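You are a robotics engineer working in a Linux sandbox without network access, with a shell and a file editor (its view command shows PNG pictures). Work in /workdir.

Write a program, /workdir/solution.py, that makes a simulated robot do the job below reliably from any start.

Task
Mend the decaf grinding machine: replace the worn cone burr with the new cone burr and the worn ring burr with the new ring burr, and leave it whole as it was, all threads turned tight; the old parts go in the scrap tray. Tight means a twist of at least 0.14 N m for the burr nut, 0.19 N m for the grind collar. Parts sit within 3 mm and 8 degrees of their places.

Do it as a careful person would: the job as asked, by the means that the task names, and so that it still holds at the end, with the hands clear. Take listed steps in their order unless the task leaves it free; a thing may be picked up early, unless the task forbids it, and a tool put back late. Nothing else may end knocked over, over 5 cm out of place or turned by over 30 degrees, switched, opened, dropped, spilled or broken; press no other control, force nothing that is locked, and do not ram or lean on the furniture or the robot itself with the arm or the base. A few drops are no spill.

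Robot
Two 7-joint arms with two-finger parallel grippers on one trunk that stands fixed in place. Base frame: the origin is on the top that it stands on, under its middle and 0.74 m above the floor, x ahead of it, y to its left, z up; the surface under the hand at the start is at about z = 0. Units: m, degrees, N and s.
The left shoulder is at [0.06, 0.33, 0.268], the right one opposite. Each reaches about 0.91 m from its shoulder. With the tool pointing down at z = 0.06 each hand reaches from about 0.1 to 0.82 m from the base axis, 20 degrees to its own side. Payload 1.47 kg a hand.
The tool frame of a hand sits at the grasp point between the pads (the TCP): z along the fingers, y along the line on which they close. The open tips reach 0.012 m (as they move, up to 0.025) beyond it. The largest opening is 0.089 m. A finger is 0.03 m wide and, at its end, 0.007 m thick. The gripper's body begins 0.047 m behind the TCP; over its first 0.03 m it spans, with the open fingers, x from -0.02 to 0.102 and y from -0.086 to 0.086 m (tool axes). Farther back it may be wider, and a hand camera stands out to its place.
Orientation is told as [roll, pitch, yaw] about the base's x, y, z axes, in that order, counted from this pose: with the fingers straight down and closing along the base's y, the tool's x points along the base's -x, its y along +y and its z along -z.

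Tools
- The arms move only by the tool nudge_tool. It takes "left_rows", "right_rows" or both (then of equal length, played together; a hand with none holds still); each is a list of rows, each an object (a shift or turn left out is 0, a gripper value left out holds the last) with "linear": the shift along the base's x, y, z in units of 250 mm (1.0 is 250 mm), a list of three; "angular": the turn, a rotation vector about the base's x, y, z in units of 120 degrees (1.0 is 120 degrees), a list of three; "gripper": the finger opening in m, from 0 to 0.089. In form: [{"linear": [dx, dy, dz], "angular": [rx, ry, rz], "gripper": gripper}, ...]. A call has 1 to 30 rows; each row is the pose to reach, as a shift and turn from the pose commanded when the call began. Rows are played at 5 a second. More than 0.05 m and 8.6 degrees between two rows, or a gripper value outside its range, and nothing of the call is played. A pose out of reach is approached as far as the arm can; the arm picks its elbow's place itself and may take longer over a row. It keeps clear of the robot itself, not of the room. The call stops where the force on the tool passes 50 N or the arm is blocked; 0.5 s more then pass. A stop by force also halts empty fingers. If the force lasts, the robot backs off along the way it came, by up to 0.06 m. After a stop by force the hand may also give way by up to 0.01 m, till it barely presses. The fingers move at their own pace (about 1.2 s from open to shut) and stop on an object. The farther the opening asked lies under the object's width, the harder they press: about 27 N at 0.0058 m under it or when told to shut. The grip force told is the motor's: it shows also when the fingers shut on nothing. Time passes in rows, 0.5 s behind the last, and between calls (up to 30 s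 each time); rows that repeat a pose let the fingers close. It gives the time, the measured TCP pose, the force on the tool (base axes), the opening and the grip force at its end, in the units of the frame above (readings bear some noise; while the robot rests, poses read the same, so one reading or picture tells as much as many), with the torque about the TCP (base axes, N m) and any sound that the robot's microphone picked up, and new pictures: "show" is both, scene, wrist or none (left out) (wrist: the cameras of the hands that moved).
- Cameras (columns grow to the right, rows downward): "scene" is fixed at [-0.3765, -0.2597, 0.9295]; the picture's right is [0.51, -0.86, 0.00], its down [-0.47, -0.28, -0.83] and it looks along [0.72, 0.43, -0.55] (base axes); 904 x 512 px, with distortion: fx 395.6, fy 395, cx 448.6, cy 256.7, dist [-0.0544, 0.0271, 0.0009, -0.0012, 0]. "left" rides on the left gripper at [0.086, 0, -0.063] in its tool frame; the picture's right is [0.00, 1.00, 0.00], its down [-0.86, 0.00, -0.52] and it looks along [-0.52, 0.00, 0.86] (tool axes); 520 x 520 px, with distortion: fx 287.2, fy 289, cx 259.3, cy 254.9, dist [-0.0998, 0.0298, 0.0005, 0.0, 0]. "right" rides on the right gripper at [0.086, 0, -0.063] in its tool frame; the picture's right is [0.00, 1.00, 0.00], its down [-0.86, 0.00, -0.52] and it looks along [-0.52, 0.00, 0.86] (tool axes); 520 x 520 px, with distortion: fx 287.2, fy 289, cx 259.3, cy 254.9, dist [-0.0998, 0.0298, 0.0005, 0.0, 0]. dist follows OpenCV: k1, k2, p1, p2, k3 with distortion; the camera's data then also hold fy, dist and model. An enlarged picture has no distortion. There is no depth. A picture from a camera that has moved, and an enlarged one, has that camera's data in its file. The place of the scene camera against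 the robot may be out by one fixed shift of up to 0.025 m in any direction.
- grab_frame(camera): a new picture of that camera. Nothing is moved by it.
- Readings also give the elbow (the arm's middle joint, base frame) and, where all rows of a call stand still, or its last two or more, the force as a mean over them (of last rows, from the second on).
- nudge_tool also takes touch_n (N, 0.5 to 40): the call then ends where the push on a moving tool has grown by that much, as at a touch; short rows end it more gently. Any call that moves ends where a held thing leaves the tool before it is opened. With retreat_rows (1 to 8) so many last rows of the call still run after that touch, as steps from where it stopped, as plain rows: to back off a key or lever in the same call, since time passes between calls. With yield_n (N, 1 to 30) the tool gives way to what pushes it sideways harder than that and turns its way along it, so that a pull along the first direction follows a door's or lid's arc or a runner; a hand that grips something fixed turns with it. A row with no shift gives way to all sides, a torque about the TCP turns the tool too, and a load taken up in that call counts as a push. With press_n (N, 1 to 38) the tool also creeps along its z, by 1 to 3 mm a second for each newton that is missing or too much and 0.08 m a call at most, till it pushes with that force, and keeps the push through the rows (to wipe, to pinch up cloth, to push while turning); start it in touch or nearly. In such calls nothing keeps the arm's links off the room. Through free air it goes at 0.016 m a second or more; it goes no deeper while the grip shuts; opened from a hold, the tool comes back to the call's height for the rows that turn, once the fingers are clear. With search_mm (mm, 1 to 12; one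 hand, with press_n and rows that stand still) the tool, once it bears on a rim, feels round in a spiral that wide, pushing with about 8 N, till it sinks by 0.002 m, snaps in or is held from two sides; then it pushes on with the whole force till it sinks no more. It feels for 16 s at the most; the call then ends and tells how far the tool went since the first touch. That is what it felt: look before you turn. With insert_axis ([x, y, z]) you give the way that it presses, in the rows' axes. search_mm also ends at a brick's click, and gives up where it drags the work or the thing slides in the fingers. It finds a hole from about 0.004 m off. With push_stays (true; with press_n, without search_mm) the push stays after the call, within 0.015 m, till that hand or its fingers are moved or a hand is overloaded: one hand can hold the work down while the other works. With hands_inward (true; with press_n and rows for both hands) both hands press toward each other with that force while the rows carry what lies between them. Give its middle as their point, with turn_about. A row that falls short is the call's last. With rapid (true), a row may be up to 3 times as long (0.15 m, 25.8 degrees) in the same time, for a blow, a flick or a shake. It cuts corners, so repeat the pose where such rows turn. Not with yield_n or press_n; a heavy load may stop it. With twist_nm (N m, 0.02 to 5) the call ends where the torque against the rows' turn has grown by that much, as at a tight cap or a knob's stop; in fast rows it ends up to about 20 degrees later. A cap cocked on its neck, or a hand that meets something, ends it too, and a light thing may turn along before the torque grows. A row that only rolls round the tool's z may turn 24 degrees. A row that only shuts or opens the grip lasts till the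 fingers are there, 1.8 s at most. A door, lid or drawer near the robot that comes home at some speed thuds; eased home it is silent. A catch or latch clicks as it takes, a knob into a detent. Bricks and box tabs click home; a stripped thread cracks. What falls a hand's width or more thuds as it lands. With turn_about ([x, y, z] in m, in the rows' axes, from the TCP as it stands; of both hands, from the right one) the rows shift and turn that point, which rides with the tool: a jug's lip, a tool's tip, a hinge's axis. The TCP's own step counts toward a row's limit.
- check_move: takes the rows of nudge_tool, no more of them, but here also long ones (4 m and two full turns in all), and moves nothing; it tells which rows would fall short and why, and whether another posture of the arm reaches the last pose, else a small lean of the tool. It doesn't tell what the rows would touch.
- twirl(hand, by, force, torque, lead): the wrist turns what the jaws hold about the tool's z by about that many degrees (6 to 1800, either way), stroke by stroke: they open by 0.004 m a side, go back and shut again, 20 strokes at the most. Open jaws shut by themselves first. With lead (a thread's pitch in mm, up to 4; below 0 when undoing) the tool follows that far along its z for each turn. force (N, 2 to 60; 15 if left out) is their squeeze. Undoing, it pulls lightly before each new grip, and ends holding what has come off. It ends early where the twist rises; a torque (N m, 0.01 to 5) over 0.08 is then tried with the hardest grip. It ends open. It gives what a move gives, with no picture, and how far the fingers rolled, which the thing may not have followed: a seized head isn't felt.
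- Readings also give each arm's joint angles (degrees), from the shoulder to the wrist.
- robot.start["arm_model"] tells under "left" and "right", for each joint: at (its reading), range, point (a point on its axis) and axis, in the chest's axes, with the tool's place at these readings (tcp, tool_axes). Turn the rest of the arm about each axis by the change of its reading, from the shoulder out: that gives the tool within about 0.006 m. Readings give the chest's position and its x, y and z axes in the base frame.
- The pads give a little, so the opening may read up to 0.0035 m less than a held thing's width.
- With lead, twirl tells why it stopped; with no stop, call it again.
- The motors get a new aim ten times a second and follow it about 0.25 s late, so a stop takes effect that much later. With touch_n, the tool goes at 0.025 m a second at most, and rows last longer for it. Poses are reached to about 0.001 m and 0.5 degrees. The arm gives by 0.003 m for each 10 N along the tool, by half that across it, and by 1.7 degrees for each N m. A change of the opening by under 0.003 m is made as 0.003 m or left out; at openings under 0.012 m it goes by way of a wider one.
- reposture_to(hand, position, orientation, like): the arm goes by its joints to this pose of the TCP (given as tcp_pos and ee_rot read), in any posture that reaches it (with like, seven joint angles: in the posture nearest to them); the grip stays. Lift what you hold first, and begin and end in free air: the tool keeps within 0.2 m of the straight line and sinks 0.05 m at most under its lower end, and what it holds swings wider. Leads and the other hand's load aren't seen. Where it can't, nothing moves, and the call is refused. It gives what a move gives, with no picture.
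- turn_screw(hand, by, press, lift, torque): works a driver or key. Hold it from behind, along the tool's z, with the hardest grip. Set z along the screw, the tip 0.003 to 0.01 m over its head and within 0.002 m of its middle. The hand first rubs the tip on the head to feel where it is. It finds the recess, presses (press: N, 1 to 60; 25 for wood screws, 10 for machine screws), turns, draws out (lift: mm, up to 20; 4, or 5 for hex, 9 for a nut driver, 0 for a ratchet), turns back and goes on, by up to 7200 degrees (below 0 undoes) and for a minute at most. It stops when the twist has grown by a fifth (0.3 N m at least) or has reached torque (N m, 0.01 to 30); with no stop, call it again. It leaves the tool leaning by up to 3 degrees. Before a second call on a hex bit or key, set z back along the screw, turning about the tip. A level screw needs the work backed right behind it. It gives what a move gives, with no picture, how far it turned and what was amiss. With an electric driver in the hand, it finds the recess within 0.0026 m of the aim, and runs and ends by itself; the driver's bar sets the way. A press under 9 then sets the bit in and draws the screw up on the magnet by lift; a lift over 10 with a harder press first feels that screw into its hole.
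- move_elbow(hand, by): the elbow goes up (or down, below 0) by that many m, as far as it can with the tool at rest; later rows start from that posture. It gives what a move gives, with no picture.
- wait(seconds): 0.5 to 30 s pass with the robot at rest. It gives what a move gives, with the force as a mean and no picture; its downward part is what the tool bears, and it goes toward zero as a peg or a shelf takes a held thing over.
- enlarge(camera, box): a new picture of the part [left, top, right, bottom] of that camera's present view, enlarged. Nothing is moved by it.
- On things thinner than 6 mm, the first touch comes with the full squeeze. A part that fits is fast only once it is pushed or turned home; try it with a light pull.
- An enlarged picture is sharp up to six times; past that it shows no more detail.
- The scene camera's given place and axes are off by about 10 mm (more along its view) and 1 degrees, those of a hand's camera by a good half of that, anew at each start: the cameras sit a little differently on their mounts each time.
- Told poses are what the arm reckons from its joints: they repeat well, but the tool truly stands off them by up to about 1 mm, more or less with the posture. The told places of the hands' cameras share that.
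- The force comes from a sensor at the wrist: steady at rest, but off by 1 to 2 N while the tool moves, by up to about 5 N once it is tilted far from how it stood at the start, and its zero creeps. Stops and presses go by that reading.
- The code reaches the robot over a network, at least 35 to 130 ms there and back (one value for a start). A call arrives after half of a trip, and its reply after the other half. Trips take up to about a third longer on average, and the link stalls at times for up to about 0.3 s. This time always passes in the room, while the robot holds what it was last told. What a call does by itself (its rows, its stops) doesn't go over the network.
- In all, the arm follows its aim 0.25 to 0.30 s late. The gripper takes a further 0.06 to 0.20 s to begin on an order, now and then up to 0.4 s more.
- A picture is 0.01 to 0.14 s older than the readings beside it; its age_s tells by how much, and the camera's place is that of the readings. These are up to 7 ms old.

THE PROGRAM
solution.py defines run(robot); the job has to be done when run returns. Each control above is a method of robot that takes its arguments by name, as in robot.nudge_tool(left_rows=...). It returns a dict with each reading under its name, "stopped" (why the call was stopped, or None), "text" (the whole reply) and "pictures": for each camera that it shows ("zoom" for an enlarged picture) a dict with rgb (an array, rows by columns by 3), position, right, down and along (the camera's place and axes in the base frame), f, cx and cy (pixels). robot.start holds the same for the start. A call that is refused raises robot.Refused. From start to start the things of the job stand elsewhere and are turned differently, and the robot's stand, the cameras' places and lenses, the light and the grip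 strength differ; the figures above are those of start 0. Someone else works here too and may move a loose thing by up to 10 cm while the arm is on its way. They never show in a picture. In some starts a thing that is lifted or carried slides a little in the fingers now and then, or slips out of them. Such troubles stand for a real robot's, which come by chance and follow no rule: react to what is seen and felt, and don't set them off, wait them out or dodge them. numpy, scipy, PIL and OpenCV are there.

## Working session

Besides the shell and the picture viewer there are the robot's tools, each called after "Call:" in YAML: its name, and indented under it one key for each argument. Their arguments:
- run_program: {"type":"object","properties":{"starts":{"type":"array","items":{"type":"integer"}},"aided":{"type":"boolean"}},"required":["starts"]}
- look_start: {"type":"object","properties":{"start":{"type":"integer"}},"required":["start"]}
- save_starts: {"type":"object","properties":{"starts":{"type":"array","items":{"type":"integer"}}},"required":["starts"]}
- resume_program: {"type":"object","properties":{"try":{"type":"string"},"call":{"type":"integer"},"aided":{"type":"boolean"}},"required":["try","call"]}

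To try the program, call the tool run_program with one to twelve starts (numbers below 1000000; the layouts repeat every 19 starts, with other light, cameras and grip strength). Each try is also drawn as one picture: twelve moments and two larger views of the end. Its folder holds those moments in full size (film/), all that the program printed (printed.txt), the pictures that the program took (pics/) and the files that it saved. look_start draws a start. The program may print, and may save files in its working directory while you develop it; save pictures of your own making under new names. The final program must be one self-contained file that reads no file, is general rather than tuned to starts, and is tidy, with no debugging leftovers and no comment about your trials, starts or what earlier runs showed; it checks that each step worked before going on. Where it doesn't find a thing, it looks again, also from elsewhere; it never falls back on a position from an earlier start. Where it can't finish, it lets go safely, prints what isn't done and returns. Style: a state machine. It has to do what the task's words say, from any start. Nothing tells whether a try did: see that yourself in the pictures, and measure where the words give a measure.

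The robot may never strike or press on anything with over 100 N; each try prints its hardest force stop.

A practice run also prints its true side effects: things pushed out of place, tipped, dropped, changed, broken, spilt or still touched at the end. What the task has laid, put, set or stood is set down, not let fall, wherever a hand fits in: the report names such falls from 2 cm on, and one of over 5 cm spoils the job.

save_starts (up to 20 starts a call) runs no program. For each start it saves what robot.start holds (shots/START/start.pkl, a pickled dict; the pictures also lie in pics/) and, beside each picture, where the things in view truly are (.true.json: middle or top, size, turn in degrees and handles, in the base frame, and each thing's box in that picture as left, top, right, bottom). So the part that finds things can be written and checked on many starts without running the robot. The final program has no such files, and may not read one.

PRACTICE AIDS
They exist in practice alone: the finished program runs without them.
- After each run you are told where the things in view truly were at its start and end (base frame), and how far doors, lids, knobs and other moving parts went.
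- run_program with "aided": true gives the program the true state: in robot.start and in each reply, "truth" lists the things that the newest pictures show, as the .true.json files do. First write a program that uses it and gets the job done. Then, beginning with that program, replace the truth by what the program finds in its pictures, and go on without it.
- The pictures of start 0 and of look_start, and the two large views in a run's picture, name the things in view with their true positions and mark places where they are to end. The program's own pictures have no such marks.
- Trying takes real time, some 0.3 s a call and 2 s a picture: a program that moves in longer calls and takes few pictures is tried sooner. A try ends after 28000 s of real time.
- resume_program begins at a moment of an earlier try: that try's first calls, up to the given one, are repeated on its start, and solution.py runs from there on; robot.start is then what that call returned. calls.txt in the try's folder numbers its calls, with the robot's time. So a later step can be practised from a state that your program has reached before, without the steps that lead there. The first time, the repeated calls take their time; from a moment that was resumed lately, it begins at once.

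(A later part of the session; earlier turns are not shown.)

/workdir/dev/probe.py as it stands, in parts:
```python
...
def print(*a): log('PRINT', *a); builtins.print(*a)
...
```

Call:
run_program:
  starts: [43,45,33,18]
  aided: true

```text
start 43: the program ran to its end; ended at 729 s after 440 calls; force stops 0; side effects: none; picture: runs/040_start43/film.png
truly, at the start (base frame, m): decaf grinder middle [0.249, -0.013, 0.087], turned -103.0 degrees; new cone burr middle [0.301, 0.308, 0.018], turned -90.0 degrees; new ring burr middle [0.301, 0.24, 0.017], turned -90.0 degrees; dose hopper middle [0.271, -0.017, 0.197], turned -103.0 degrees; hopper lid middle [0.271, -0.017, 0.233], turned -103.0 degrees; catch cup middle [0.206, -0.003, 0.042], turned -103.0 degrees; grind collar middle [0.271, -0.017, 0.161], turned -103.0 degrees; burr scrap tray top [0.302, -0.333, 0.006], turned -124.0 degrees; burr change leaflet middle [0.599, -0.283, 0.293], turned -90.0 degrees; spares tray middle [0.301, 0.27, 0.008], turned -90.0 degrees
truly, at the end (base frame, m): decaf grinder middle [0.249, -0.013, 0.087], turned -103.0 degrees; new cone burr middle [0.271, -0.018, 0.152], turned -87.0 degrees; new ring burr middle [0.27, -0.017, 0.151], turned -87.0 degrees; dose hopper middle [0.271, -0.017, 0.197], turned -176.0 degrees; hopper lid middle [0.271, -0.017, 0.233], turned -176.0 degrees; catch cup middle [0.206, -0.003, 0.042], turned -103.0 degrees; burr nut middle [0.271, -0.018, 0.172], turned -94.0 degrees; grind collar middle [0.271, -0.018, 0.161], turned -56.0 degrees; worn cone burr middle [0.331, -0.309, 0.018], turned 83.0 degrees; worn ring burr middle [0.292, -0.353, 0.017], turned 53.0 degrees; burr scrap tray top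 [0.302, -0.333, 0.006], turned -124.0 degrees; orange t-shirt middle [0.313, 0.504, 0.036], its own corners (two of the hem, then the upper outer ends) [[0.258, 0.422, 0.006], [0.249, 0.588, 0.013], [0.286, 0.555, 0.015], [0.309, 0.473, 0.005]], the middle of its top edge [0.322, 0.564, 0.009], 19% lying open; laundry basket middle [0.306, 0.498, 0.023], turned -90.0 degrees; red napkin middle [0.264, -0.633, 0.018], its own corners [[0.197, -0.549, 0.005], [0.176, -0.71, 0.005], [0.356, -0.693, 0.005], [0.324, -0.549, 0.005]], 33% lying open; linen basket middle [0.266, -0.635, 0.018], turned -90.0 degrees; burr change leaflet middle [0.599, -0.283, 0.293], turned -90.0 degrees
The grinder has its new burrs and is whole again.

start 45: the program ran to its end; ended at 794 s after 454 calls; force stops 0; side effects: none; picture: runs/040_start45/film.png
truly, at the start (base frame, m): decaf grinder middle [0.264, 0.095, 0.087], turned -106.0 degrees; new cone burr middle [0.251, 0.358, 0.018], turned -90.0 degrees; new ring burr middle [0.251, 0.29, 0.017], turned -90.0 degrees; dose hopper middle [0.285, 0.089, 0.197], turned -106.0 degrees; hopper lid middle [0.285, 0.089, 0.233], turned -106.0 degrees; catch cup middle [0.222, 0.107, 0.042], turned -106.0 degrees; grind collar middle [0.285, 0.089, 0.161], turned -106.0 degrees; burr scrap tray top [0.255, -0.374, 0.006], turned -98.0 degrees; burr change leaflet middle [0.543, -0.126, 0.293], turned -90.0 degrees
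truly, at the end (base frame, m): decaf grinder middle [0.264, 0.095, 0.087], turned -106.0 degrees; new cone burr middle [0.285, 0.089, 0.152], turned -89.0 degrees; new ring burr middle [0.285, 0.089, 0.151], turned -83.0 degrees; dose hopper middle [0.285, 0.089, 0.197], turned 53.0 degrees; hopper lid middle [0.285, 0.088, 0.233], turned 53.0 degrees; catch cup middle [0.222, 0.107, 0.042], turned -106.0 degrees; burr nut middle [0.285, 0.089, 0.172], turned -101.0 degrees; grind collar middle [0.285, 0.089, 0.161], turned -137.0 degrees; worn cone burr middle [0.258, -0.34, 0.018], turned -7.0 degrees; worn ring burr middle [0.251, -0.399, 0.017], turned -37.0 degrees; burr scrap tray top [0.255, -0.374, 0.006], turned -98.0 degrees; orange t-shirt middle [0.263, 0.554, 0.036], its own corners (two of the hem, then the upper outer ends) [[0.208, 0.472, 0.006], [0.199, 0.638, 0.013], [0.236, 0.605, 0.015], [0.259, 0.523, 0.005]], the middle of its top edge [0.272, 0.614, 0.009], 19% lying open; laundry basket middle [0.256, 0.548, 0.023], turned -90.0 degrees; red napkin middle [0.214, -0.583, 0.018], its own corners [[0.147, -0.499, 0.005], [0.126, -0.66, 0.005], [0.306, -0.643, 0.005], [0.274, -0.499, 0.005]], 33% lying open; linen basket middle [0.216, -0.585, 0.018], turned -90.0 degrees; scrap tray middle [0.255, -0.374, 0.013], turned -98.0 degrees
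The grinder has its new burrs and is whole again.

start 33: the program ran to its end; ended at 800 s after 487 calls; force stops 0; side effects: none; picture: runs/040_start33/film.png
truly, at the start (base frame, m): decaf grinder middle [0.2, 0.039, 0.087], turned -140.0 degrees; new cone burr middle [0.253, 0.36, 0.018], turned -90.0 degrees; new ring burr middle [0.253, 0.292, 0.017], turned -90.0 degrees; dose hopper middle [0.214, 0.022, 0.197], turned -140.0 degrees; hopper lid middle [0.214, 0.022, 0.233], turned -140.0 degrees; catch cup middle [0.171, 0.073, 0.042], turned -140.0 degrees; grind collar middle [0.214, 0.022, 0.161], turned -140.0 degrees; burr scrap tray top [0.255, -0.323, 0.006], turned -91.0 degrees; burr change leaflet middle [0.523, -0.245, 0.293], turned -92.0 degrees; cupping bowl middle [0.73, 0.17, 0.191], turned -90.0 degrees; cupping bowl middle [0.73, 0.065, 0.191], turned -90.0 degrees; spares tray middle [0.253, 0.322, 0.008], turned -90.0 degrees; bench brush middle [0.7, -0.23, 0.167], turned -82.0 degrees; cupping bowl middle [0.73, -0.04, 0.191], turned -90.0 degrees
truly, at the end (base frame, m): decaf grinder middle [0.2, 0.039, 0.087], turned -140.0 degrees; new cone burr middle [0.214, 0.022, 0.152], turned -92.0 degrees; new ring burr middle [0.213, 0.022, 0.151], turned -118.0 degrees; dose hopper middle [0.475, 0.031, -0.55], turned -82.0 degrees; hopper lid middle [0.339, -0.013, 0.015], turned -90.0 degrees; catch cup middle [0.171, 0.073, 0.042], turned -140.0 degrees; burr nut middle [0.214, 0.022, 0.172], turned -106.0 degrees; grind collar middle [0.214, 0.022, 0.161], turned -7.0 degrees; worn cone burr middle [0.254, -0.288, 0.018], turned 172.0 degrees; worn ring burr middle [0.258, -0.349, 0.017],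 turned -147.0 degrees; burr scrap tray top [0.255, -0.323, 0.006], turned -91.0 degrees; orange t-shirt middle [0.263, 0.554, 0.036], its own corners (two of the hem, then the upper outer ends) [[0.208, 0.472, 0.006], [0.199, 0.638, 0.013], [0.236, 0.605, 0.015], [0.259, 0.523, 0.005]], the middle of its top edge [0.272, 0.614, 0.009], 19% lying open; red napkin middle [0.214, -0.583, 0.018], its own corners [[0.147, -0.499, 0.005], [0.126, -0.66, 0.005], [0.306, -0.643, 0.005], [0.274, -0.499, 0.005]], 33% lying open; laundry basket middle [0.256, 0.548, 0.023], turned -90.0 degrees; burr change leaflet middle [0.523, -0.245, 0.293], turned -92.0 degrees; linen basket middle [0.216, -0.585, 0.018], turned -90.0 degrees
The worn ring burr has slipped out of the fingers.
The new ring burr has slipped out of the fingers.
The grinder has its new burrs and is whole again.

start 18: the program ran to its end; ended at 768 s after 465 calls; force stops 0; side effects: none; picture: runs/040_start18/film.png
truly, at the start (base frame, m): decaf grinder middle [0.27, 0.0, 0.087], turned -107.0 degrees; new cone burr middle [0.305, 0.439, 0.018], turned -93.0 degrees; new ring burr middle [0.301, 0.371, 0.017], turned -93.0 degrees; dose hopper middle [0.291, -0.007, 0.197], turned -107.0 degrees; hopper lid middle [0.291, -0.007, 0.233], turned -107.0 degrees; catch cup middle [0.228, 0.012, 0.042], turned -107.0 degrees; grind collar middle [0.291, -0.007, 0.161], turned -107.0 degrees; burr scrap tray top [0.301, -0.215, 0.006], turned -95.0 degrees; burr change leaflet middle [0.581, -0.017, 0.293], turned -96.0 degrees
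truly, at the end (base frame, m): decaf grinder middle [0.27, 0.0, 0.087], turned -107.0 degrees; new cone burr middle [0.291, -0.007, 0.152], turned -89.0 degrees; new ring burr middle [0.291, -0.007, 0.151], turned -88.0 degrees; dose hopper middle [0.291, -0.007, 0.197], turned -12.0 degrees; hopper lid middle [0.291, -0.006, 0.233], turned -12.0 degrees; catch cup middle [0.228, 0.012, 0.042], turned -107.0 degrees; burr nut middle [0.291, -0.007, 0.172], turned -74.0 degrees; grind collar middle [0.291, -0.007, 0.161], turned 131.0 degrees; worn cone burr middle [0.285, -0.252, 0.018], turned -100.0 degrees; worn ring burr middle [0.306, -0.197, 0.017], turned 101.0 degrees; burr scrap tray top [0.301, -0.215, 0.006], turned -95.0 degrees; red napkin middle [0.264, -0.483, 0.018], its own corners [[0.197, -0.399, 0.005], [0.176, -0.56, 0.005], [0.356, -0.543, 0.005], [0.324, -0.399, 0.005]], 33% lying open; orange t-shirt middle [0.313, 0.654, 0.036], its own corners (two of the hem, then the upper outer ends) [[0.258, 0.572, 0.006], [0.249, 0.738, 0.013], [0.286, 0.705, 0.015], [0.309, 0.623, 0.005]], the middle of its top edge [0.322, 0.714, 0.009], 19% lying open; linen basket middle [0.266, -0.485, 0.018], turned -90.0 degrees; laundry basket middle [0.306, 0.648, 0.023], turned -90.0 degrees; spares tray middle [0.303, 0.401, 0.008], turned -93.0 degrees
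The grinder has its new burrs and is whole again.
```

```bash
cd /workdir && python3 dev/sum.py 040; tail -42 runs/040_start33/log.txt | cut -c1-230
```

```text
##### 040_start18

  END 767.9 []
##### 040_start33

  NATURAL DROP recover@140 grasp@147 
  NATURAL DROP recover@372 search@373 [T upright tilt 0] pick_up@381 (l square yaw 281 lean 0 ahead 0 room 7) [T upright tilt 0] lift@391 insert@393 let_go@401 
  END 799.9 []
##### 040_start43

  END 729.2 []
##### 040_start45

  END 793.8 []
  #463 760s mv r  p=180.1,-135.2,249.5 r=0.1,0.1,167.0 F=-0.5,-0.3,0.7 Tz=-0.01 g=43.2 J=9,-65,33,151,30,89,37 
  #464 761s mv r  p=180.3,-134.9,149.7 r=0.2,0.0,167.2 F=-0.3,-0.1,0.7 Tz=0.0 g=43.2 J=12,-63,45,165,41,74,36 
  #465 enlarge r 
   * find_rim 251.8,-151.0 z=64 r=30.13 q=1.00 s=0.88
   * sight_part True 251.8,-151.0 foot 0.0 upright [true 253.0,-151.0,30.0 tilt 0]
  #466 762s mv r  p=252.2,-151.3,149.8 r=0.2,-0.2,167.2 F=-0.4,-0.4,-0.1 Tz=0.0 g=72.5 J=-1,-49,43,161,35,65,26 
  #467 764s mv r  p=252.3,-151.1,114.4 r=0.2,0.0,167.2 F=-0.5,-0.4,0.6 Tz=-0.01 g=72.5 J=-2,-45,49,164,40,57,26 
  #468 768s mv r {'touch_n': 4} p=252.0,-150.9,38.6 r=0.2,0.0,167.2 F=-0.3,-0.6,0.8 Tz=-0.01 g=72.5 J=-8,-26,63,168,45,33,25 
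  #469 770s mv r  p=252.0,-151.1,38.9 r=0.1,0.0,167.2 F=0.2,-0.3,0.5 Tz=-0.01 g=59.5 J=-8,-26,62,168,45,33,25 
  #470 enlarge r 
   * find_rim 252.0,-151.0 z=65 r=30.12 q=0.51 s=0.69
   * seen_in_hand hopper 37.6 true x,y=1.0,-0.3 hold=38.9 tilt=0 believed off=-0.2 hold=38.9
== lift hopper (after call 470, 770s)
  #471 774s mv r  p=252.0,-151.1,250.1 r=0.2,0.0,167.2 F=-0.6,-0.1,-0.2 Tz=-0.01 g=59.3 J=-3,-54,34,148,27,82,27 
  #472 enlarge r 
   * find_rim 247.3,-149.6 z=275 r=30.13 q=0.69 s=0.62
   * seen_in_hand hopper 36.7 true x,y=-1.0,0.1 hold=39.1 tilt=0 believed off=-0.2 hold=38.9
== insert hopper (after call 472, 774s)
  #473 check_move r 
  #474 777s mv r  p=142.9,44.8,249.8 r=0.1,-0.4,162.5 F=-0.5,-1.0,-0.5 Tz=-0.01 g=58.8 J=-4,-50,62,128,43,84,58 
  #475 enlarge r 
   * find_rim 213.0,22.4 z=179 r=7.04 q=0.98 s=0.85
   * sight_machine None axis=213.0,22.4 
  #476 779s mv r  p=213.9,22.2,249.7 r=-0.1,0.1,162.5 F=-0.4,-0.3,-0.1 Tz=-0.01 g=58.8 J=-11,-45,61,128,39,80,50 
  #477 780s mv r  p=213.0,21.9,238.1 r=-0.1,0.2,162.6 F=-1.0,-0.3,-0.1 Tz=-0.01 g=58.8 J=-11,-45,62,130,40,79,50 
  #478 enlarge r 
   * find_rim 208.4,23.8 z=263 r=30.07 q=0.86 s=0.66
   * seen_in_hand hopper 36.7 true x,y=-0.0,-0.1 hold=39.1 tilt=0 believed off=-0.2 hold=38.9
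  #479 782s mv r  p=213.7,22.1,221.2 r=-0.1,0.1,162.5 F=-0.5,-0.3,0.1 Tz=-0.01 g=58.8 J=-11,-45,64,132,41,76,50 
  #480 786s mv r {'touch_n': 3.0} p=213.7,22.4,206.0 r=0.0,0.2,162.5 F=-0.8,-0.3,0.4 Tz=-0.01 g=58.8 J=-12,-45,66,133,42,74,49 stopped in row 19 (right hand): TOUCH
== let_go hopper (after call 480, 786s)
  #481 788s mv r  p=213.7,22.4,205.9 r=0.0,0.2,162.5 F=-0.7,-0.2,0.1 Tz=0.0 g=72.5 J=-12,-45,66,133,42,74,49 
  #482 789s mv r  p=212.8,22.3,283.0 r=-0.2,-0.3,162.5 F=-0.2,-0.4,0.2 Tz=-0.01 g=72.5 J=-10,-44,57,124,36,85,52 
  #483 791s mv r  p=212.7,22.6,282.8 r=-0.1,-0.3,162.5 F=-0.2,-0.2,0.3 Tz=-0.01 g=0.0 J=-10,-44,57,124,36,85,52 
  #484 795s mv r {'touch_n': 3.0} p=213.2,22.4,270.0 r=-0.1,-0.3,162.5 F=-0.4,-1.0,0.5 Tz=-0.01 g=0.0 J=-11,-44,59,126,37,83,51 stopped in row 16 (right hand): TOUCH
== finish hopper (after call 484, 795s)
  #485 796s mv l  p=259.5,520.4,419.7 r=0.2,0.1,180.0 F=-0.3,-0.8,0.1 Tz=0.0 g=36.5 J=81,-82,-25,107,-47,144,37 
  #486 796s mv r  p=212.4,22.3,310.4 r=0.0,0.1,162.5 F=-0.3,-0.3,0.7 Tz=-0.01 g=0.0 J=-11,-43,56,120,34,88,52  heard: thud, thud
  #487 800s mv r  p=259.6,-520.7,420.1 r=0.1,-0.1,-179.8 F=-0.3,-0.4,0.8 Tz=-0.01 g=0.0 J=-2,-41,-23,116,-15,102,-24  heard: thud
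PRINT The grinder has its new burrs and is whole again.
END 799.9 []
TRUTH {'new cone burr': {'name': 'new cone burr', 'centre': [0.214, 0.022, 0.152], 'size': [0.031, 0.031, 0.024], 'yaw': -92.0, 'tilt': 0, 'foot_top_z': [0.14, 0.164]}, 'new ring burr': {'name': 'new ring burr', 'centre': [0.213, 
```

View /workdir/runs/040_start33/film.png

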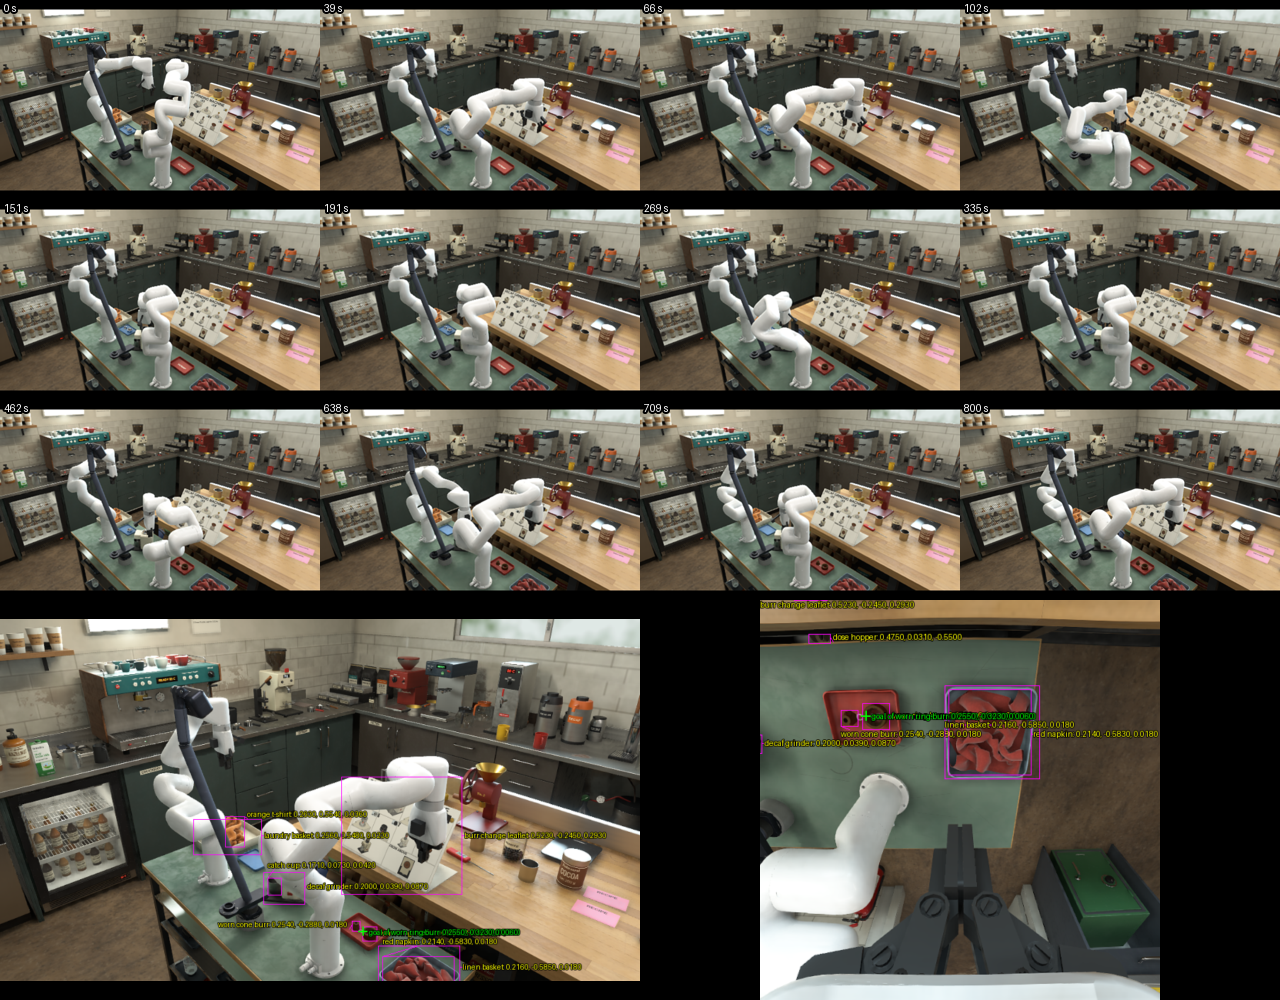

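```bash
cd /workdir && tail -8 runs/040_start33/calls.txt; ls runs/040_start33/film; cat > solution.py <<'E'
def run(robot):
    def show(r):
        print(r['time_s'], r['right_tcp_pos'], r['right_ft_force'], [l for l in r['text'].split('\n') if 'heard' in l], [(t['name'], t['centre'], t.get('tilt')) for t in r.get('truth') or [] if 'hopper' in t['name']])
    show(robot.grab_frame(camera='right'))
    robot.wait(seconds=1)
    show(robot.grab_frame(camera='right'))
    for k in range(5):
        show(robot.nudge_tool(right_rows=[{'linear': [0, 0, 0.008 / 0.25]}], show='wrist'))
E
```

```text
480 786.5 s nudge_tool
481 787.9 s nudge_tool
482 788.9 s nudge_tool
483 790.9 s nudge_tool
484 794.7 s nudge_tool
485 795.5 s nudge_tool
486 796.3 s nudge_tool
487 799.9 s nudge_tool
00_0s.png
01_39s.png
02_66s.png
03_102s.png
04_151s.png
05_191s.png
06_269s.png
07_335s.png
08_462s.png
09_638s.png
10_709s.png
11_800s.png
```

Call:
resume_program:
  try: "040_start33"
  call: 484
  aided: true

```text
start 33: the program crashed; ended at 795 s after 1 calls; force stops 0; side effects: none; picture: runs/041_start33/film.png
truly, at the start (base frame, m): decaf grinder middle [0.2, 0.039, 0.087], turned -140.0 degrees; new cone burr middle [0.253, 0.36, 0.018], turned -90.0 degrees; new ring burr middle [0.253, 0.292, 0.017], turned -90.0 degrees; dose hopper middle [0.214, 0.022, 0.197], turned -140.0 degrees; hopper lid middle [0.214, 0.022, 0.233], turned -140.0 degrees; catch cup middle [0.171, 0.073, 0.042], turned -140.0 degrees; grind collar middle [0.214, 0.022, 0.161], turned -140.0 degrees; burr scrap tray top [0.255, -0.323, 0.006], turned -91.0 degrees; burr change leaflet middle [0.523, -0.245, 0.293], turned -92.0 degrees; cupping bowl middle [0.73, 0.17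, 0.191], turned -90.0 degrees; cupping bowl middle [0.73, 0.065, 0.191], turned -90.0 degrees; spares tray middle [0.253, 0.322, 0.008], turned -90.0 degrees; bench brush middle [0.7, -0.23, 0.167], turned -82.0 degrees; cupping bowl middle [0.73, -0.04, 0.191], turned -90.0 degrees
truly, at the end (base frame, m): decaf grinder middle [0.2, 0.039, 0.087], turned -140.0 degrees; new cone burr middle [0.214, 0.022, 0.152], turned -92.0 degrees; new ring burr middle [0.214, 0.022, 0.151], turned -118.0 degrees; dose hopper middle [0.213, 0.022, 0.197], turned 128.0 degrees; hopper lid middle [0.214, 0.023, 0.233], turned 128.0 degrees; catch cup middle [0.171, 0.073, 0.042], turned -140.0 degrees; grind collar middle [0.214, 0.022, 0.161], turned -5.0 degrees; worn cone burr middle [0.254, -0.288, 0.018], turned 172.0 degrees; worn ring burr middle [0.258, -0.349, 0.017], turned -147.0 degrees; burr scrap tray top [0.255, -0.323, 0.006], turned -91.0 degrees; orange t-shirt middle [0.263, 0.554, 0.036], its own corners (two of the hem, then the upper outer ends) [[0.208, 0.472, 0.006], [0.199, 0.638, 0.013], [0.236, 0.605, 0.015], [0.259, 0.523, 0.005]], the middle of its top edge [0.272, 0.614, 0.009], 19% lying open; spares tray middle [0.253, 0.322, 0.008], turned -90.0 degrees; burr change leaflet middle [0.523, -0.245, 0.293], turned -92.0 degrees; laundry basket middle [0.256, 0.548, 0.023], turned -90.0 degrees; scrap tray middle [0.255, -0.323, 0.013], turned -91.0 degrees
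Traceback (most recent call last):
  File "solution.py", line 4, in run
    show(robot.grab_frame(camera='right'))
    ~~~~^^^^^^^^^^^^^^^^^^^^^^^^^^^^^^^^^^
  File "solution.py", line 3, in show
    print(r['time_s'], r['right_tcp_pos'], r['right_ft_force'], [l for l in r['text'].split('\n') if 'heard' in l], [(t['name'], t['centre'], t.get('tilt')) for t in r.get('truth') or [] if 'hopper' in t['name']])
          ~^^^^^^^^^^
KeyError: 'time_s'
```

```bash
cd /workdir && cat > solution.py <<'E'
def run(robot):
    def show(r):
        print(r.get('time_s'), r.get('right_tcp_pos'), r.get('right_ft_force'), [l for l in r['text'].split('\n') if 'heard' in l], [(t['name'], t['centre'], t.get('tilt')) for t in r.get('truth') or [] if 'hopper' in t['name']])
    show(robot.grab_frame(camera='right'))
    robot.wait(seconds=1)
    show(robot.grab_frame(camera='right'))
    for k in range(5):
        show(robot.nudge_tool(right_rows=[{'linear': [0, 0, 0.008 / 0.25]}], show='wrist'))
E
```

```text
(no output)
```

Call:
resume_program:
  try: "040_start33"
  call: 484
  aided: true

```text
start 33: the program ran to its end; ended at 800 s after 8 calls; force stops 0; side effects: none; picture: runs/042_start33/film.png
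truly, at the start (base frame, m): decaf grinder middle [0.2, 0.039, 0.087], turned -140.0 degrees; new cone burr middle [0.253, 0.36, 0.018], turned -90.0 degrees; new ring burr middle [0.253, 0.292, 0.017], turned -90.0 degrees; dose hopper middle [0.214, 0.022, 0.197], turned -140.0 degrees; hopper lid middle [0.214, 0.022, 0.233], turned -140.0 degrees; catch cup middle [0.171, 0.073, 0.042], turned -140.0 degrees; grind collar middle [0.214, 0.022, 0.161], turned -140.0 degrees; burr scrap tray top [0.255, -0.323, 0.006], turned -91.0 degrees; burr change leaflet middle [0.523, -0.245, 0.293], turned -92.0 degrees; cupping bowl middle [0.73, 0.17, 0.191], turned -90.0 degrees; cupping bowl middle [0.73, 0.065, 0.191], turned -90.0 degrees; spares tray middle [0.253, 0.322, 0.008], turned -90.0 degrees; bench brush middle [0.7, -0.23, 0.167], turned -82.0 degrees; cupping bowl middle [0.73, -0.04, 0.191], turned -90.0 degrees
truly, at the end (base frame, m): decaf grinder middle [0.2, 0.039, 0.087], turned -140.0 degrees; new cone burr middle [0.214, 0.022, 0.152], turned -92.0 degrees; new ring burr middle [0.213, 0.022, 0.151], turned -118.0 degrees; hopper lid middle [0.339, -0.013, 0.015], turned -90.0 degrees; catch cup middle [0.171, 0.073, 0.042], turned -140.0 degrees; burr nut middle [0.214, 0.022, 0.172], turned -106.0 degrees; grind collar middle [0.214, 0.022, 0.161], turned -7.0 degrees; worn cone burr middle [0.254, -0.288, 0.018], turned 172.0 degrees; worn ring burr middle [0.258, -0.349, 0.017], turned -147.0 degrees; burr scrap tray top [0.255, -0.323, 0.006], turned -91.0 degrees; orange t-shirt middle [0.263, 0.554, 0.036], its own corners (two of the hem, then the upper outer ends) [[0.208, 0.472, 0.006], [0.199, 0.638, 0.013], [0.236, 0.605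, 0.015], [0.259, 0.523, 0.005]], the middle of its top edge [0.272, 0.614, 0.009], 19% lying open; burr change leaflet middle [0.523, -0.245, 0.293], turned -92.0 degrees; laundry basket middle [0.256, 0.548, 0.023], turned -90.0 degrees; spares tray middle [0.253, 0.322, 0.008], turned -90.0 degrees
None None None [] [('dose hopper', [0.213, 0.022, 0.197], 0), ('hopper lid', [0.214, 0.023, 0.233], 0)]
None None None [] [('dose hopper', [0.425, 0.069, -0.211], 38), ('hopper lid', [0.339, -0.013, 0.015], 147)]
797.2 [0.2125, 0.0222, 0.278] [-0.2, -0.4, 0.5] ['heard: thud'] [('dose hopper', [0.482, 0.036, -0.503], 31), ('hopper lid', [0.339, -0.013, 0.015], 147)]
798.0 [0.2124, 0.0218, 0.2852] [-0.5, -0.4, 0.4] [] [('dose hopper', [0.47, 0.028, -0.549], 4), ('hopper lid', [0.339, -0.013, 0.015], 147)]
798.9 [0.2129, 0.0224, 0.2936] [-0.2, -0.7, 0.5] [] [('dose hopper', [0.475, 0.031, -0.55], 0), ('hopper lid', [0.339, -0.013, 0.015], 147)]
799.7 [0.2127, 0.0223, 0.3023] [-0.7, -0.1, 0.2] [] [('dose hopper', [0.475, 0.031, -0.55], 0), ('hopper lid', [0.339, -0.013, 0.015], 147)]
800.5 [0.2125, 0.0218, 0.3096] [-0.7, -0.3, 0.5] [] [('dose hopper', [0.475, 0.031, -0.55], 0), ('hopper lid', [0.339, -0.013, 0.015], 147)]
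```

```bash
cd /workdir && cat > solution.py <<'E'
def run(robot):
    def show(r):
        print(r.get('time_s'), r.get('right_tcp_pos'), r.get('right_ft_force'), [l for l in r['text'].split('\n') if 'heard' in l], [(t['name'], t['centre'], t.get('tilt'), t.get('yaw')) for t in r.get('truth') or [] if 'hopper' in t['name']])
    show(robot.grab_frame(camera='right'))
    for k in range(8):
        show(robot.nudge_tool(right_rows=[{'linear': [0, 0, 0]}]*2, show='wrist'))
E
ls runs/042_start33/pics | head -4
```

```text
539_right.json
539_right.png
541_right.json
541_right.png
```

Call:
resume_program:
  try: "040_start33"
  call: 483
  aided: true

```text
start 33: the program ran to its end; ended at 799 s after 9 calls; force stops 0; side effects: none; picture: runs/043_start33/film.png
truly, at the start (base frame, m): decaf grinder middle [0.2, 0.039, 0.087], turned -140.0 degrees; new cone burr middle [0.253, 0.36, 0.018], turned -90.0 degrees; new ring burr middle [0.253, 0.292, 0.017], turned -90.0 degrees; dose hopper middle [0.214, 0.022, 0.197], turned -140.0 degrees; hopper lid middle [0.214, 0.022, 0.233], turned -140.0 degrees; catch cup middle [0.171, 0.073, 0.042], turned -140.0 degrees; grind collar middle [0.214, 0.022, 0.161], turned -140.0 degrees; burr scrap tray top [0.255, -0.323, 0.006], turned -91.0 degrees; burr change leaflet middle [0.523, -0.245, 0.293], turned -92.0 degrees; cupping bowl middle [0.73, 0.17, 0.191], turned -90.0 degrees; cupping bowl middle [0.73, 0.065, 0.191], turned -90.0 degrees; spares tray middle [0.253, 0.322, 0.008], turned -90.0 degrees; bench brush middle [0.7, -0.23, 0.167], turned -82.0 degrees; cupping bowl middle [0.73, -0.04, 0.191], turned -90.0 degrees
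truly, at the end (base frame, m): decaf grinder middle [0.2, 0.039, 0.087], turned -140.0 degrees; new cone burr middle [0.214, 0.022, 0.152], turned -92.0 degrees; new ring burr middle [0.214, 0.022, 0.151], turned -118.0 degrees; dose hopper middle [0.213, 0.022, 0.197], turned 128.0 degrees; hopper lid middle [0.213, 0.023, 0.233], turned 128.0 degrees; catch cup middle [0.171, 0.073, 0.042], turned -140.0 degrees; grind collar middle [0.214, 0.022, 0.161], turned -5.0 degrees; worn cone burr middle [0.254, -0.288, 0.018], turned 172.0 degrees; worn ring burr middle [0.258, -0.349, 0.017], turned -147.0 degrees; burr scrap tray top [0.255, -0.323, 0.006], turned -91.0 degrees; orange t-shirt middle [0.263, 0.554, 0.036], its own corners (two of the hem, then the upper outer ends) [[0.208, 0.472, 0.006], [0.199, 0.638, 0.013], [0.236, 0.605, 0.015], [0.259, 0.523, 0.005]], the middle of its top edge [0.272, 0.614, 0.009], 19% lying open; burr change leaflet middle [0.523, -0.245, 0.293], turned -92.0 degrees; laundry basket middle [0.256, 0.548, 0.023], turned -90.0 degrees; spares tray middle [0.253, 0.322, 0.008], turned -90.0 degrees; scrap tray middle [0.255, -0.323, 0.013], turned -91.0 degrees
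None None None [] [('dose hopper', [0.213, 0.022, 0.197], 0, 128.0), ('hopper lid', [0.213, 0.023, 0.233], 0, 128.0)]
792.0 [0.2127, 0.0225, 0.2828] [-0.2, -0.4, 0.3] [] [('dose hopper', [0.213, 0.022, 0.197], 0, 128.0), ('hopper lid', [0.213, 0.023, 0.233], 0, 128.0)]
793.0 [0.2127, 0.0225, 0.2828] [-0.1, -0.4, 0.4] [] [('dose hopper', [0.213, 0.022, 0.197], 0, 128.0), ('hopper lid', [0.213, 0.023, 0.233], 0, 128.0)]
794.0 [0.2127, 0.0224, 0.2828] [-0.2, -0.1, 0.3] [] [('dose hopper', [0.213, 0.022, 0.197], 0, 128.0), ('hopper lid', [0.213, 0.023, 0.233], 0, 128.0)]
795.0 [0.2127, 0.0225, 0.2828] [-0.4, -0.3, 0.2] [] [('dose hopper', [0.213, 0.022, 0.197], 0, 128.0), ('hopper lid', [0.213, 0.023, 0.233], 0, 128.0)]
796.0 [0.2127, 0.0225, 0.2828] [-0.3, -0.6, 0.4] [] [('dose hopper', [0.213, 0.022, 0.197], 0, 128.0), ('hopper lid', [0.213, 0.023, 0.233], 0, 128.0)]
797.0 [0.2127, 0.0225, 0.2828] [-0.3, -0.4, 0.4] [] [('dose hopper', [0.213, 0.022, 0.197], 0, 128.0), ('hopper lid', [0.213, 0.023, 0.233], 0, 128.0)]
798.0 [0.2127, 0.0225, 0.2828] [-0.3, -0.4, 0.5] [] [('dose hopper', [0.213, 0.022, 0.197], 0, 128.0), ('hopper lid', [0.213, 0.023, 0.233], 0, 128.0)]
799.0 [0.2127, 0.0225, 0.2828] [-0.3, -0.5, 0.4] [] [('dose hopper', [0.213, 0.022, 0.197], 0, 128.0), ('hopper lid', [0.213, 0.023, 0.233], 0, 128.0)]
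```

View /workdir/runs/042_start33/pics/539_right.png

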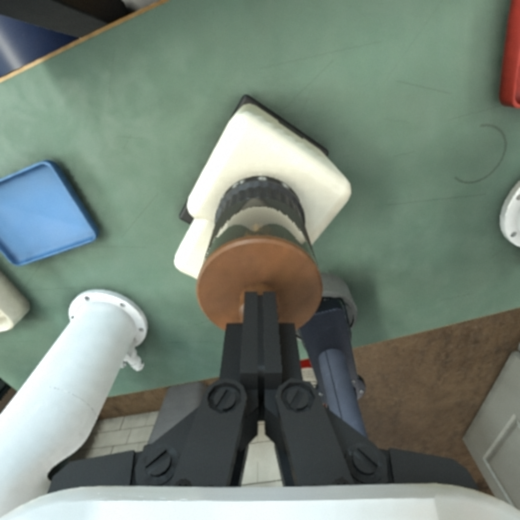

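```bash
cd /workdir && for r in 040_start43 040_start45 040_start18 036_start50; do echo $r; grep -A9 '== let_go hopper' runs/$r/log.txt | cut -c1-150; done; grep -c "heard" runs/0[34]*/log.txt | grep -v ':0'
```

```text
040_start43
== let_go hopper (after call 433, 714s)
  #434 715s mv r  p=270.4,-16.7,205.9 r=0.1,0.1,-11.9 F=-0.5,0.0,0.0 Tz=0.0 g=71.5 J=37,-17,18,138,6,59,-117 
  #435 716s mv r  p=270.4,-17.3,283.4 r=0.0,-0.1,-11.9 F=-0.4,0.5,-0.5 Tz=0.0 g=71.5 J=37,-21,16,128,6,72,-117 
  #436 718s mv r  p=270.5,-17.1,283.3 r=-0.1,-0.1,-11.9 F=-0.5,0.5,-0.3 Tz=0.0 g=0.0 J=37,-20,16,127,6,72,-117 
  #437 722s mv r {'touch_n': 3.0} p=270.8,-17.2,270.6 r=-0.1,-0.1,-11.9 F=-0.2,0.3,0.3 Tz=0.01 g=0.0 J=37,-20,17,129,6,70,-117 stopped in row 17 (righ
== finish hopper (after call 437, 722s)
  #438 723s mv l  p=259.9,520.4,420.2 r=0.1,0.2,-179.9 F=0.2,0.6,-0.1 Tz=-0.02 g=36.0 J=31,-54,-34,114,-29,112,-3 
  #439 724s mv r  p=270.3,-17.5,310.1 r=0.0,-0.1,-11.9 F=-0.5,0.1,-0.6 Tz=0.0 g=0.0 J=37,-21,16,123,6,77,-117 
  #440 729s mv r  p=259.8,-520.0,419.8 r=-0.2,0.0,-180.0 F=-0.4,0.3,-0.3 Tz=0.0 g=0.0 J=-22,-37,-13,116,-7,100,-34 
PRINT The grinder has its new burrs and is whole again.
040_start45
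== let_go hopper (after call 447, 779s)
  #448 781s mv r  p=285.3,88.5,206.2 r=-0.1,0.0,-34.3 F=0.0,-0.2,0.9 Tz=-0.01 g=72.0 J=33,3,29,118,-2,60,-83 
  #449 782s mv r  p=285.2,88.1,283.0 r=0.0,0.0,-34.4 F=0.2,0.1,0.6 Tz=-0.01 g=72.0 J=32,-1,29,109,0,72,-84 
  #450 784s mv r  p=284.9,88.5,282.9 r=0.0,0.0,-34.3 F=0.1,0.4,0.6 Tz=0.0 g=0.0 J=32,-1,29,108,0,72,-84 
  #451 788s mv r {'touch_n': 3.0} p=284.8,88.6,270.0 r=-0.1,0.0,-34.3 F=0.0,0.3,1.2 Tz=0.0 g=0.0 J=32,-0,29,110,0,70,-84 stopped in row 17 (right hand
== finish hopper (after call 451, 788s)
  #452 788s mv l  p=259.3,519.9,419.6 r=-0.2,0.0,179.8 F=-0.8,0.0,-0.1 Tz=-0.01 g=35.9 J=86,-84,-23,106,-47,148,40 
  #453 789s mv r  p=285.4,88.3,310.8 r=0.3,0.0,-34.3 F=0.1,0.0,0.5 Tz=-0.01 g=0.0 J=32,-1,29,105,1,76,-84 
  #454 794s mv r  p=259.7,-521.1,420.2 r=0.0,-0.2,-179.9 F=0.1,0.6,0.7 Tz=-0.01 g=0.0 J=-16,-38,-16,116,-10,100,-31 
PRINT The grinder has its new burrs and is whole again.
040_start18
== let_go hopper (after call 458, 753s)
  #459 754s mv r  p=290.2,-6.2,208.5 r=-0.2,-0.2,-13.4 F=-0.6,0.0,-0.6 Tz=0.04 g=72.0 J=72,-13,-16,133,-4,59,-108 
  #460 755s mv r  p=291.2,-7.9,283.2 r=0.3,0.1,-13.4 F=-0.4,-0.4,-0.2 Tz=0.03 g=72.0 J=71,-17,-15,124,-4,72,-108 
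  #461 758s mv r  p=291.1,-7.7,283.2 r=0.3,0.1,-13.4 F=-0.4,-0.3,0.0 Tz=0.03 g=0.0 J=71,-16,-15,124,-4,72,-108 
  #462 761s mv r {'touch_n': 3.0} p=291.4,-7.5,270.3 r=0.2,0.1,-13.4 F=-0.2,0.1,0.3 Tz=0.04 g=0.0 J=71,-16,-15,126,-4,69,-108 stopped in row 17 (right
== finish hopper (after call 462, 761s)
  #463 762s mv l  p=260.2,519.8,419.6 r=-0.2,-0.1,179.9 F=0.0,0.0,0.5 Tz=0.01 g=36.0 J=20,-49,-32,115,-25,108,-10 
  #464 763s mv r  p=291.2,-7.2,310.0 r=0.1,0.2,-13.4 F=-1.1,-0.1,-0.7 Tz=0.04 g=0.0 J=71,-17,-14,120,-4,76,-109 
  #465 768s mv r  p=259.5,-520.7,420.3 r=-0.4,0.1,179.9 F=-0.5,-0.2,-0.3 Tz=0.04 g=0.0 J=9,-44,-28,115,-19,104,-17 
PRINT The grinder has its new burrs and is whole again.
036_start50
== let_go hopper (after call 526, 865s)
  #527 867s mv r  p=304.9,231.2,206.5 r=-0.1,0.1,-29.8 F=0.2,0.0,0.0 Tz=0.02 g=84.0 J=52,30,20,81,-10,71,-78 
  #528 868s mv r  p=304.4,231.1,283.3 r=0.0,0.2,-29.8 F=0.1,0.1,-0.2 Tz=0.01 g=84.0 J=53,30,20,69,-10,83,-78 
  #529 870s mv r  p=304.4,231.1,283.1 r=-0.1,0.1,-29.8 F=-0.1,0.0,-0.4 Tz=0.02 g=0.0 J=53,30,20,69,-10,83,-78 
  #530 874s mv r {'touch_n': 3.0} p=304.5,231.3,270.3 r=-0.1,0.1,-29.8 F=0.0,-0.2,0.5 Tz=0.01 g=0.0 J=52,30,20,71,-10,81,-78 stopped in row 17 (right 
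== finish hopper (after call 530, 874s)
  #531 875s mv l  p=259.2,519.6,419.6 r=0.0,-0.1,-179.8 F=-0.6,-1.3,-0.7 Tz=0.0 g=35.7 J=-22,-37,-12,116,-8,100,-33 
  #532 876s mv r  p=304.8,230.7,308.6 r=-0.2,0.2,-29.8 F=0.0,-0.1,-0.9 Tz=0.02 g=0.0 J=53,31,20,63,-10,88,-79 
  #533 880s mv r  p=259.8,-520.8,420.2 r=0.1,-0.1,-179.9 F=-0.2,0.4,-0.3 Tz=0.02 g=0.0 J=0,-41,-24,116,-16,103,-22 
PRINT The grinder has its new burrs and is whole again.
runs/030_start18/log.txt:2
runs/031_start26/log.txt:3
runs/031_start27/log.txt:1
runs/031_start28/log.txt:1
runs/031_start29/log.txt:1
runs/031_start30/log.txt:2
runs/031_start31/log.txt:1
runs/031_start32/log.txt:1
runs/034_start18/log.txt:1
runs/034_start33/log.txt:1
runs/035_start37/log.txt:2
runs/035_start39/log.txt:2
runs/035_start41/log.txt:3
runs/035_start42/log.txt:1
runs/036_start45/log.txt:2
runs/036_start46/log.txt:1
runs/036_start50/log.txt:1
runs/040_start33/log.txt:2
```

```bash
cd /workdir && cat > solution.py <<'E'
def run(robot):
    def show(tag, r):
        print(tag, r.get('time_s'), r.get('right_tcp_pos'), r.get('right_ft_force'), r.get('right_finger_force'), r['stopped'] and r['stopped'][:30], [l for l in r['text'].split('\n') if 'heard' in l], [(t['centre'], t.get('tilt')) for t in r.get('truth') or [] if 'lid' in t['name']])
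        return r
    for opening in (0.006, 0.006, 0.006, 0.0, 0.0):
        r = robot.nudge_tool(right_rows=[{'gripper': opening}] * 2)
        r = robot.nudge_tool(right_rows=[{'linear': [0, 0, -0.001 * k / 0.25]} for k in range(1, 19)], touch_n=3)
        robot.wait(seconds=2)
        dz = 0.283 - r['right_tcp_pos'][2]
        r = show(opening, robot.nudge_tool(right_rows=[{'linear': [0, 0, dz / 0.25]}], show='wrist'))
E
```

```text
(no output)
```

Call:
resume_program:
  try: "040_start33"
  call: 483
  aided: true

```text
start 33: the program ran to its end; ended at 833 s after 20 calls; force stops 0; side effects: none; picture: runs/044_start33/film.png
truly, at the start (base frame, m): decaf grinder middle [0.2, 0.039, 0.087], turned -140.0 degrees; new cone burr middle [0.253, 0.36, 0.018], turned -90.0 degrees; new ring burr middle [0.253, 0.292, 0.017], turned -90.0 degrees; dose hopper middle [0.214, 0.022, 0.197], turned -140.0 degrees; hopper lid middle [0.214, 0.022, 0.233], turned -140.0 degrees; catch cup middle [0.171, 0.073, 0.042], turned -140.0 degrees; grind collar middle [0.214, 0.022, 0.161], turned -140.0 degrees; burr scrap tray top [0.255, -0.323, 0.006], turned -91.0 degrees; burr change leaflet middle [0.523, -0.245, 0.293], turned -92.0 degrees; cupping bowl middle [0.73, 0.17, 0.191], turned -90.0 degrees; cupping bowl middle [0.73, 0.065, 0.191], turned -90.0 degrees; spares tray middle [0.253, 0.322, 0.008], turned -90.0 degrees; bench brush middle [0.7, -0.23, 0.167], turned -82.0 degrees; cupping bowl middle [0.73, -0.04, 0.191], turned -90.0 degrees
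truly, at the end (base frame, m): decaf grinder middle [0.2, 0.039, 0.087], turned -140.0 degrees; new cone burr middle [0.214, 0.022, 0.152], turned -92.0 degrees; new ring burr middle [0.214, 0.023, 0.151], turned -118.0 degrees; hopper lid middle [0.254, -0.195, 0.015], turned -91.0 degrees; catch cup middle [0.171, 0.073, 0.042], turned -140.0 degrees; burr nut middle [0.214, 0.022, 0.172], turned -106.0 degrees; grind collar middle [0.214, 0.022, 0.161], turned -8.0 degrees; worn cone burr middle [0.254, -0.288, 0.018], turned 172.0 degrees; worn ring burr middle [0.258, -0.349, 0.017], turned -147.0 degrees; burr scrap tray top [0.255, -0.323, 0.006], turned -91.0 degrees; orange t-shirt middle [0.263, 0.554, 0.036], its own corners (two of the hem, then the upper outer ends) [[0.208, 0.472, 0.006], [0.199, 0.638, 0.013], [0.236, 0.605, 0.015], [0.259, 0.523, 0.005]], the middle of its top edge [0.272, 0.614, 0.009], 19% lying open; burr change leaflet middle [0.523, -0.245, 0.293], turned -92.0 degrees; laundry basket middle [0.256, 0.548, 0.023], turned -90.0 degrees; spares tray middle [0.253, 0.322, 0.008], turned -90.0 degrees; scrap tray middle [0.255, -0.323, 0.013], turned -91.0 degrees
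0.006 799.1 [0.2126, 0.022, 0.2824] [-0.2, -0.6, 0.8] 0.2 None [] [([0.214, 0.023, 0.233], 0)]
0.006 807.3 [0.2126, 0.022, 0.2831] [-0.2, -0.6, 0.8] 0.0 None [] [([0.214, 0.023, 0.233], 0)]
0.006 815.6 [0.2126, 0.022, 0.2827] [-0.6, -0.5, 0.3] 0.1 None [] [([0.254, -0.195, 0.015], 147)]
0.0 824.4 [0.213, 0.022, 0.2826] [-0.7, -0.5, 0.4] 22.3 None [] [([0.254, -0.195, 0.015], 147)]
0.0 832.9 [0.2127, 0.0217, 0.2828] [-0.6, -0.9, 0.3] 22.8 None [] [([0.254, -0.195, 0.015], 147)]
```

```bash
cd /workdir && grep -A6 '== let_go new' runs/040_start33/log.txt | cut -c1-140; cat > solution.py <<'E'
def run(robot):
    side = 'left' if robot.start['left_tcp_pos'][2] < 0.3 else 'right'
    z0 = robot.start[f'{side}_tcp_pos'][2]
    for k in range(12):
        r = robot.nudge_tool(**{f'{side}_rows': [{'linear': [0, 0, -0.001 * k / 0.25]} for k in range(1, 19)]}, touch_n=3)
        w = robot.wait(seconds=2)
        print(k, r[f'{side}_tcp_pos'][2], r[f'{side}_ft_force'][2], bool(r['stopped']), [l for x in (r, w) for l in x['text'].split('\n') if 'heard' in l])
        dz = z0 - r[f'{side}_tcp_pos'][2]
        robot.nudge_tool(**{f'{side}_rows': [{'linear': [0, 0, dz / 0.25]}]})
E
```

```text
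== let_go new cone burr (after call 287, 435s)
  #288 436s mv l  p=213.5,21.5,180.9 r=0.1,0.0,88.4 F=0.1,-0.7,0.5 Tz=0.0 g=43.2 J=44,-22,19,146,9,56,-35 
  #289 437s mv l  p=213.1,21.0,200.6 r=0.0,0.0,88.4 F=-0.1,-0.9,-0.2 Tz=0.0 g=43.2 J=44,-24,18,144,9,59,-35 
  #290 439s mv l  p=213.2,20.8,201.0 r=0.0,0.0,88.4 F=-0.1,-0.6,0.4 Tz=-0.01 g=13.2 J=44,-24,18,144,9,59,-35 
  #291 442s mv l {'touch_n': 3.0} p=213.1,21.0,189.0 r=0.0,0.0,88.4 F=-0.2,-0.2,0.9 Tz=0.02 g=13.2 J=44,-23,19,145,9,57,-35 stopped in row 1
  #292 443s mv l  p=212.9,20.9,249.9 r=0.0,0.1,88.5 F=0.2,-0.6,-0.2 Tz=0.0 g=13.2 J=44,-27,17,138,8,68,-36 
  #293 447s mv l  p=260.4,520.3,420.1 r=0.2,-0.1,-179.8 F=-0.1,-0.4,0.3 Tz=0.01 g=13.2 J=6,-43,-27,115,-18,104,-19 
--
== let_go new ring burr (after call 401, 634s)
  #402 636s mv l  p=213.9,20.9,178.0 r=-0.1,0.1,-103.4 F=0.1,-0.4,0.0 Tz=0.01 g=60.5 J=74,-21,-10,146,-4,55,144 
  #403 637s mv l  p=213.2,21.9,199.0 r=0.2,-0.2,-103.4 F=-0.2,-0.6,0.1 Tz=0.0 g=60.5 J=73,-23,-9,144,-4,58,144 
  #404 638s mv l  p=213.4,21.7,197.8 r=0.2,-0.3,-103.4 F=-0.3,-0.3,-0.3 Tz=0.01 g=36.5 J=73,-23,-9,144,-4,58,144 
  #405 642s mv l {'touch_n': 3.0} p=213.5,21.8,186.7 r=0.1,-0.3,-103.4 F=-0.2,-0.6,0.3 Tz=0.02 g=36.5 J=73,-22,-9,146,-4,56,144 stopped in r
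  #406 643s mv l  p=213.6,22.6,250.3 r=0.0,0.0,-103.4 F=0.3,-0.3,-0.1 Tz=0.01 g=36.5 J=72,-26,-7,138,-3,68,143 
  #407 646s mv l  p=259.5,520.4,419.7 r=0.5,0.0,179.9 F=-0.2,-0.6,-0.1 Tz=0.0 g=36.5 J=82,-82,-25,107,-47,144,37 
```

Call:
resume_program:
  try: "040_start43"
  call: 436

```text
start 43: the program ran to its end; ended at 804 s after 36 calls; force stops 0; side effects: none; picture: runs/045_start43/film.png
truly, at the start (base frame, m): decaf grinder middle [0.249, -0.013, 0.087], turned -103.0 degrees; new cone burr middle [0.301, 0.308, 0.018], turned -90.0 degrees; new ring burr middle [0.301, 0.24, 0.017], turned -90.0 degrees; dose hopper middle [0.271, -0.017, 0.197], turned -103.0 degrees; hopper lid middle [0.271, -0.017, 0.233], turned -103.0 degrees; catch cup middle [0.206, -0.003, 0.042], turned -103.0 degrees; grind collar middle [0.271, -0.017, 0.161], turned -103.0 degrees; burr scrap tray top [0.302, -0.333, 0.006], turned -124.0 degrees; burr change leaflet middle [0.599, -0.283, 0.293], turned -90.0 degrees; spares tray middle [0.301, 0.27, 0.008], turned -90.0 degrees
truly, at the end (base frame, m): decaf grinder middle [0.249, -0.013, 0.087], turned -103.0 degrees; new cone burr middle [0.271, -0.017, 0.152], turned -87.0 degrees; new ring burr middle [0.27, -0.017, 0.151], turned -87.0 degrees; dose hopper middle [0.271, -0.017, 0.197], turned -176.0 degrees; hopper lid middle [0.271, -0.016, 0.233], turned -176.0 degrees; catch cup middle [0.206, -0.003, 0.042], turned -103.0 degrees; grind collar middle [0.271, -0.018, 0.161], turned -56.0 degrees; worn cone burr middle [0.331, -0.309, 0.018], turned 83.0 degrees; worn ring burr middle [0.292, -0.353, 0.017], turned 53.0 degrees; burr scrap tray top [0.302, -0.333,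 0.006], turned -124.0 degrees; orange t-shirt middle [0.313, 0.504, 0.036], its own corners (two of the hem, then the upper outer ends) [[0.258, 0.422, 0.006], [0.249, 0.588, 0.013], [0.286, 0.555, 0.015], [0.309, 0.473, 0.005]], the middle of its top edge [0.322, 0.564, 0.009], 19% lying open; spares tray middle [0.301, 0.27, 0.008], turned -90.0 degrees; laundry basket middle [0.306, 0.498, 0.023], turned -90.0 degrees; burr change leaflet middle [0.599, -0.283, 0.293], turned -90.0 degrees; scrap tray middle [0.302, -0.333, 0.013], turned -124.0 degrees
0 0.2704 0.4 True []
1 0.2706 0.3 True []
2 0.2704 0.4 True []
3 0.2706 -0.1 True []
4 0.2707 0.7 True []
5 0.2706 0.5 True []
6 0.2706 0.3 True []
7 0.2705 0.6 True []
8 0.2706 0.4 True []
9 0.2705 0.7 True []
10 0.2705 0.7 True []
11 0.2706 0.8 True []
```

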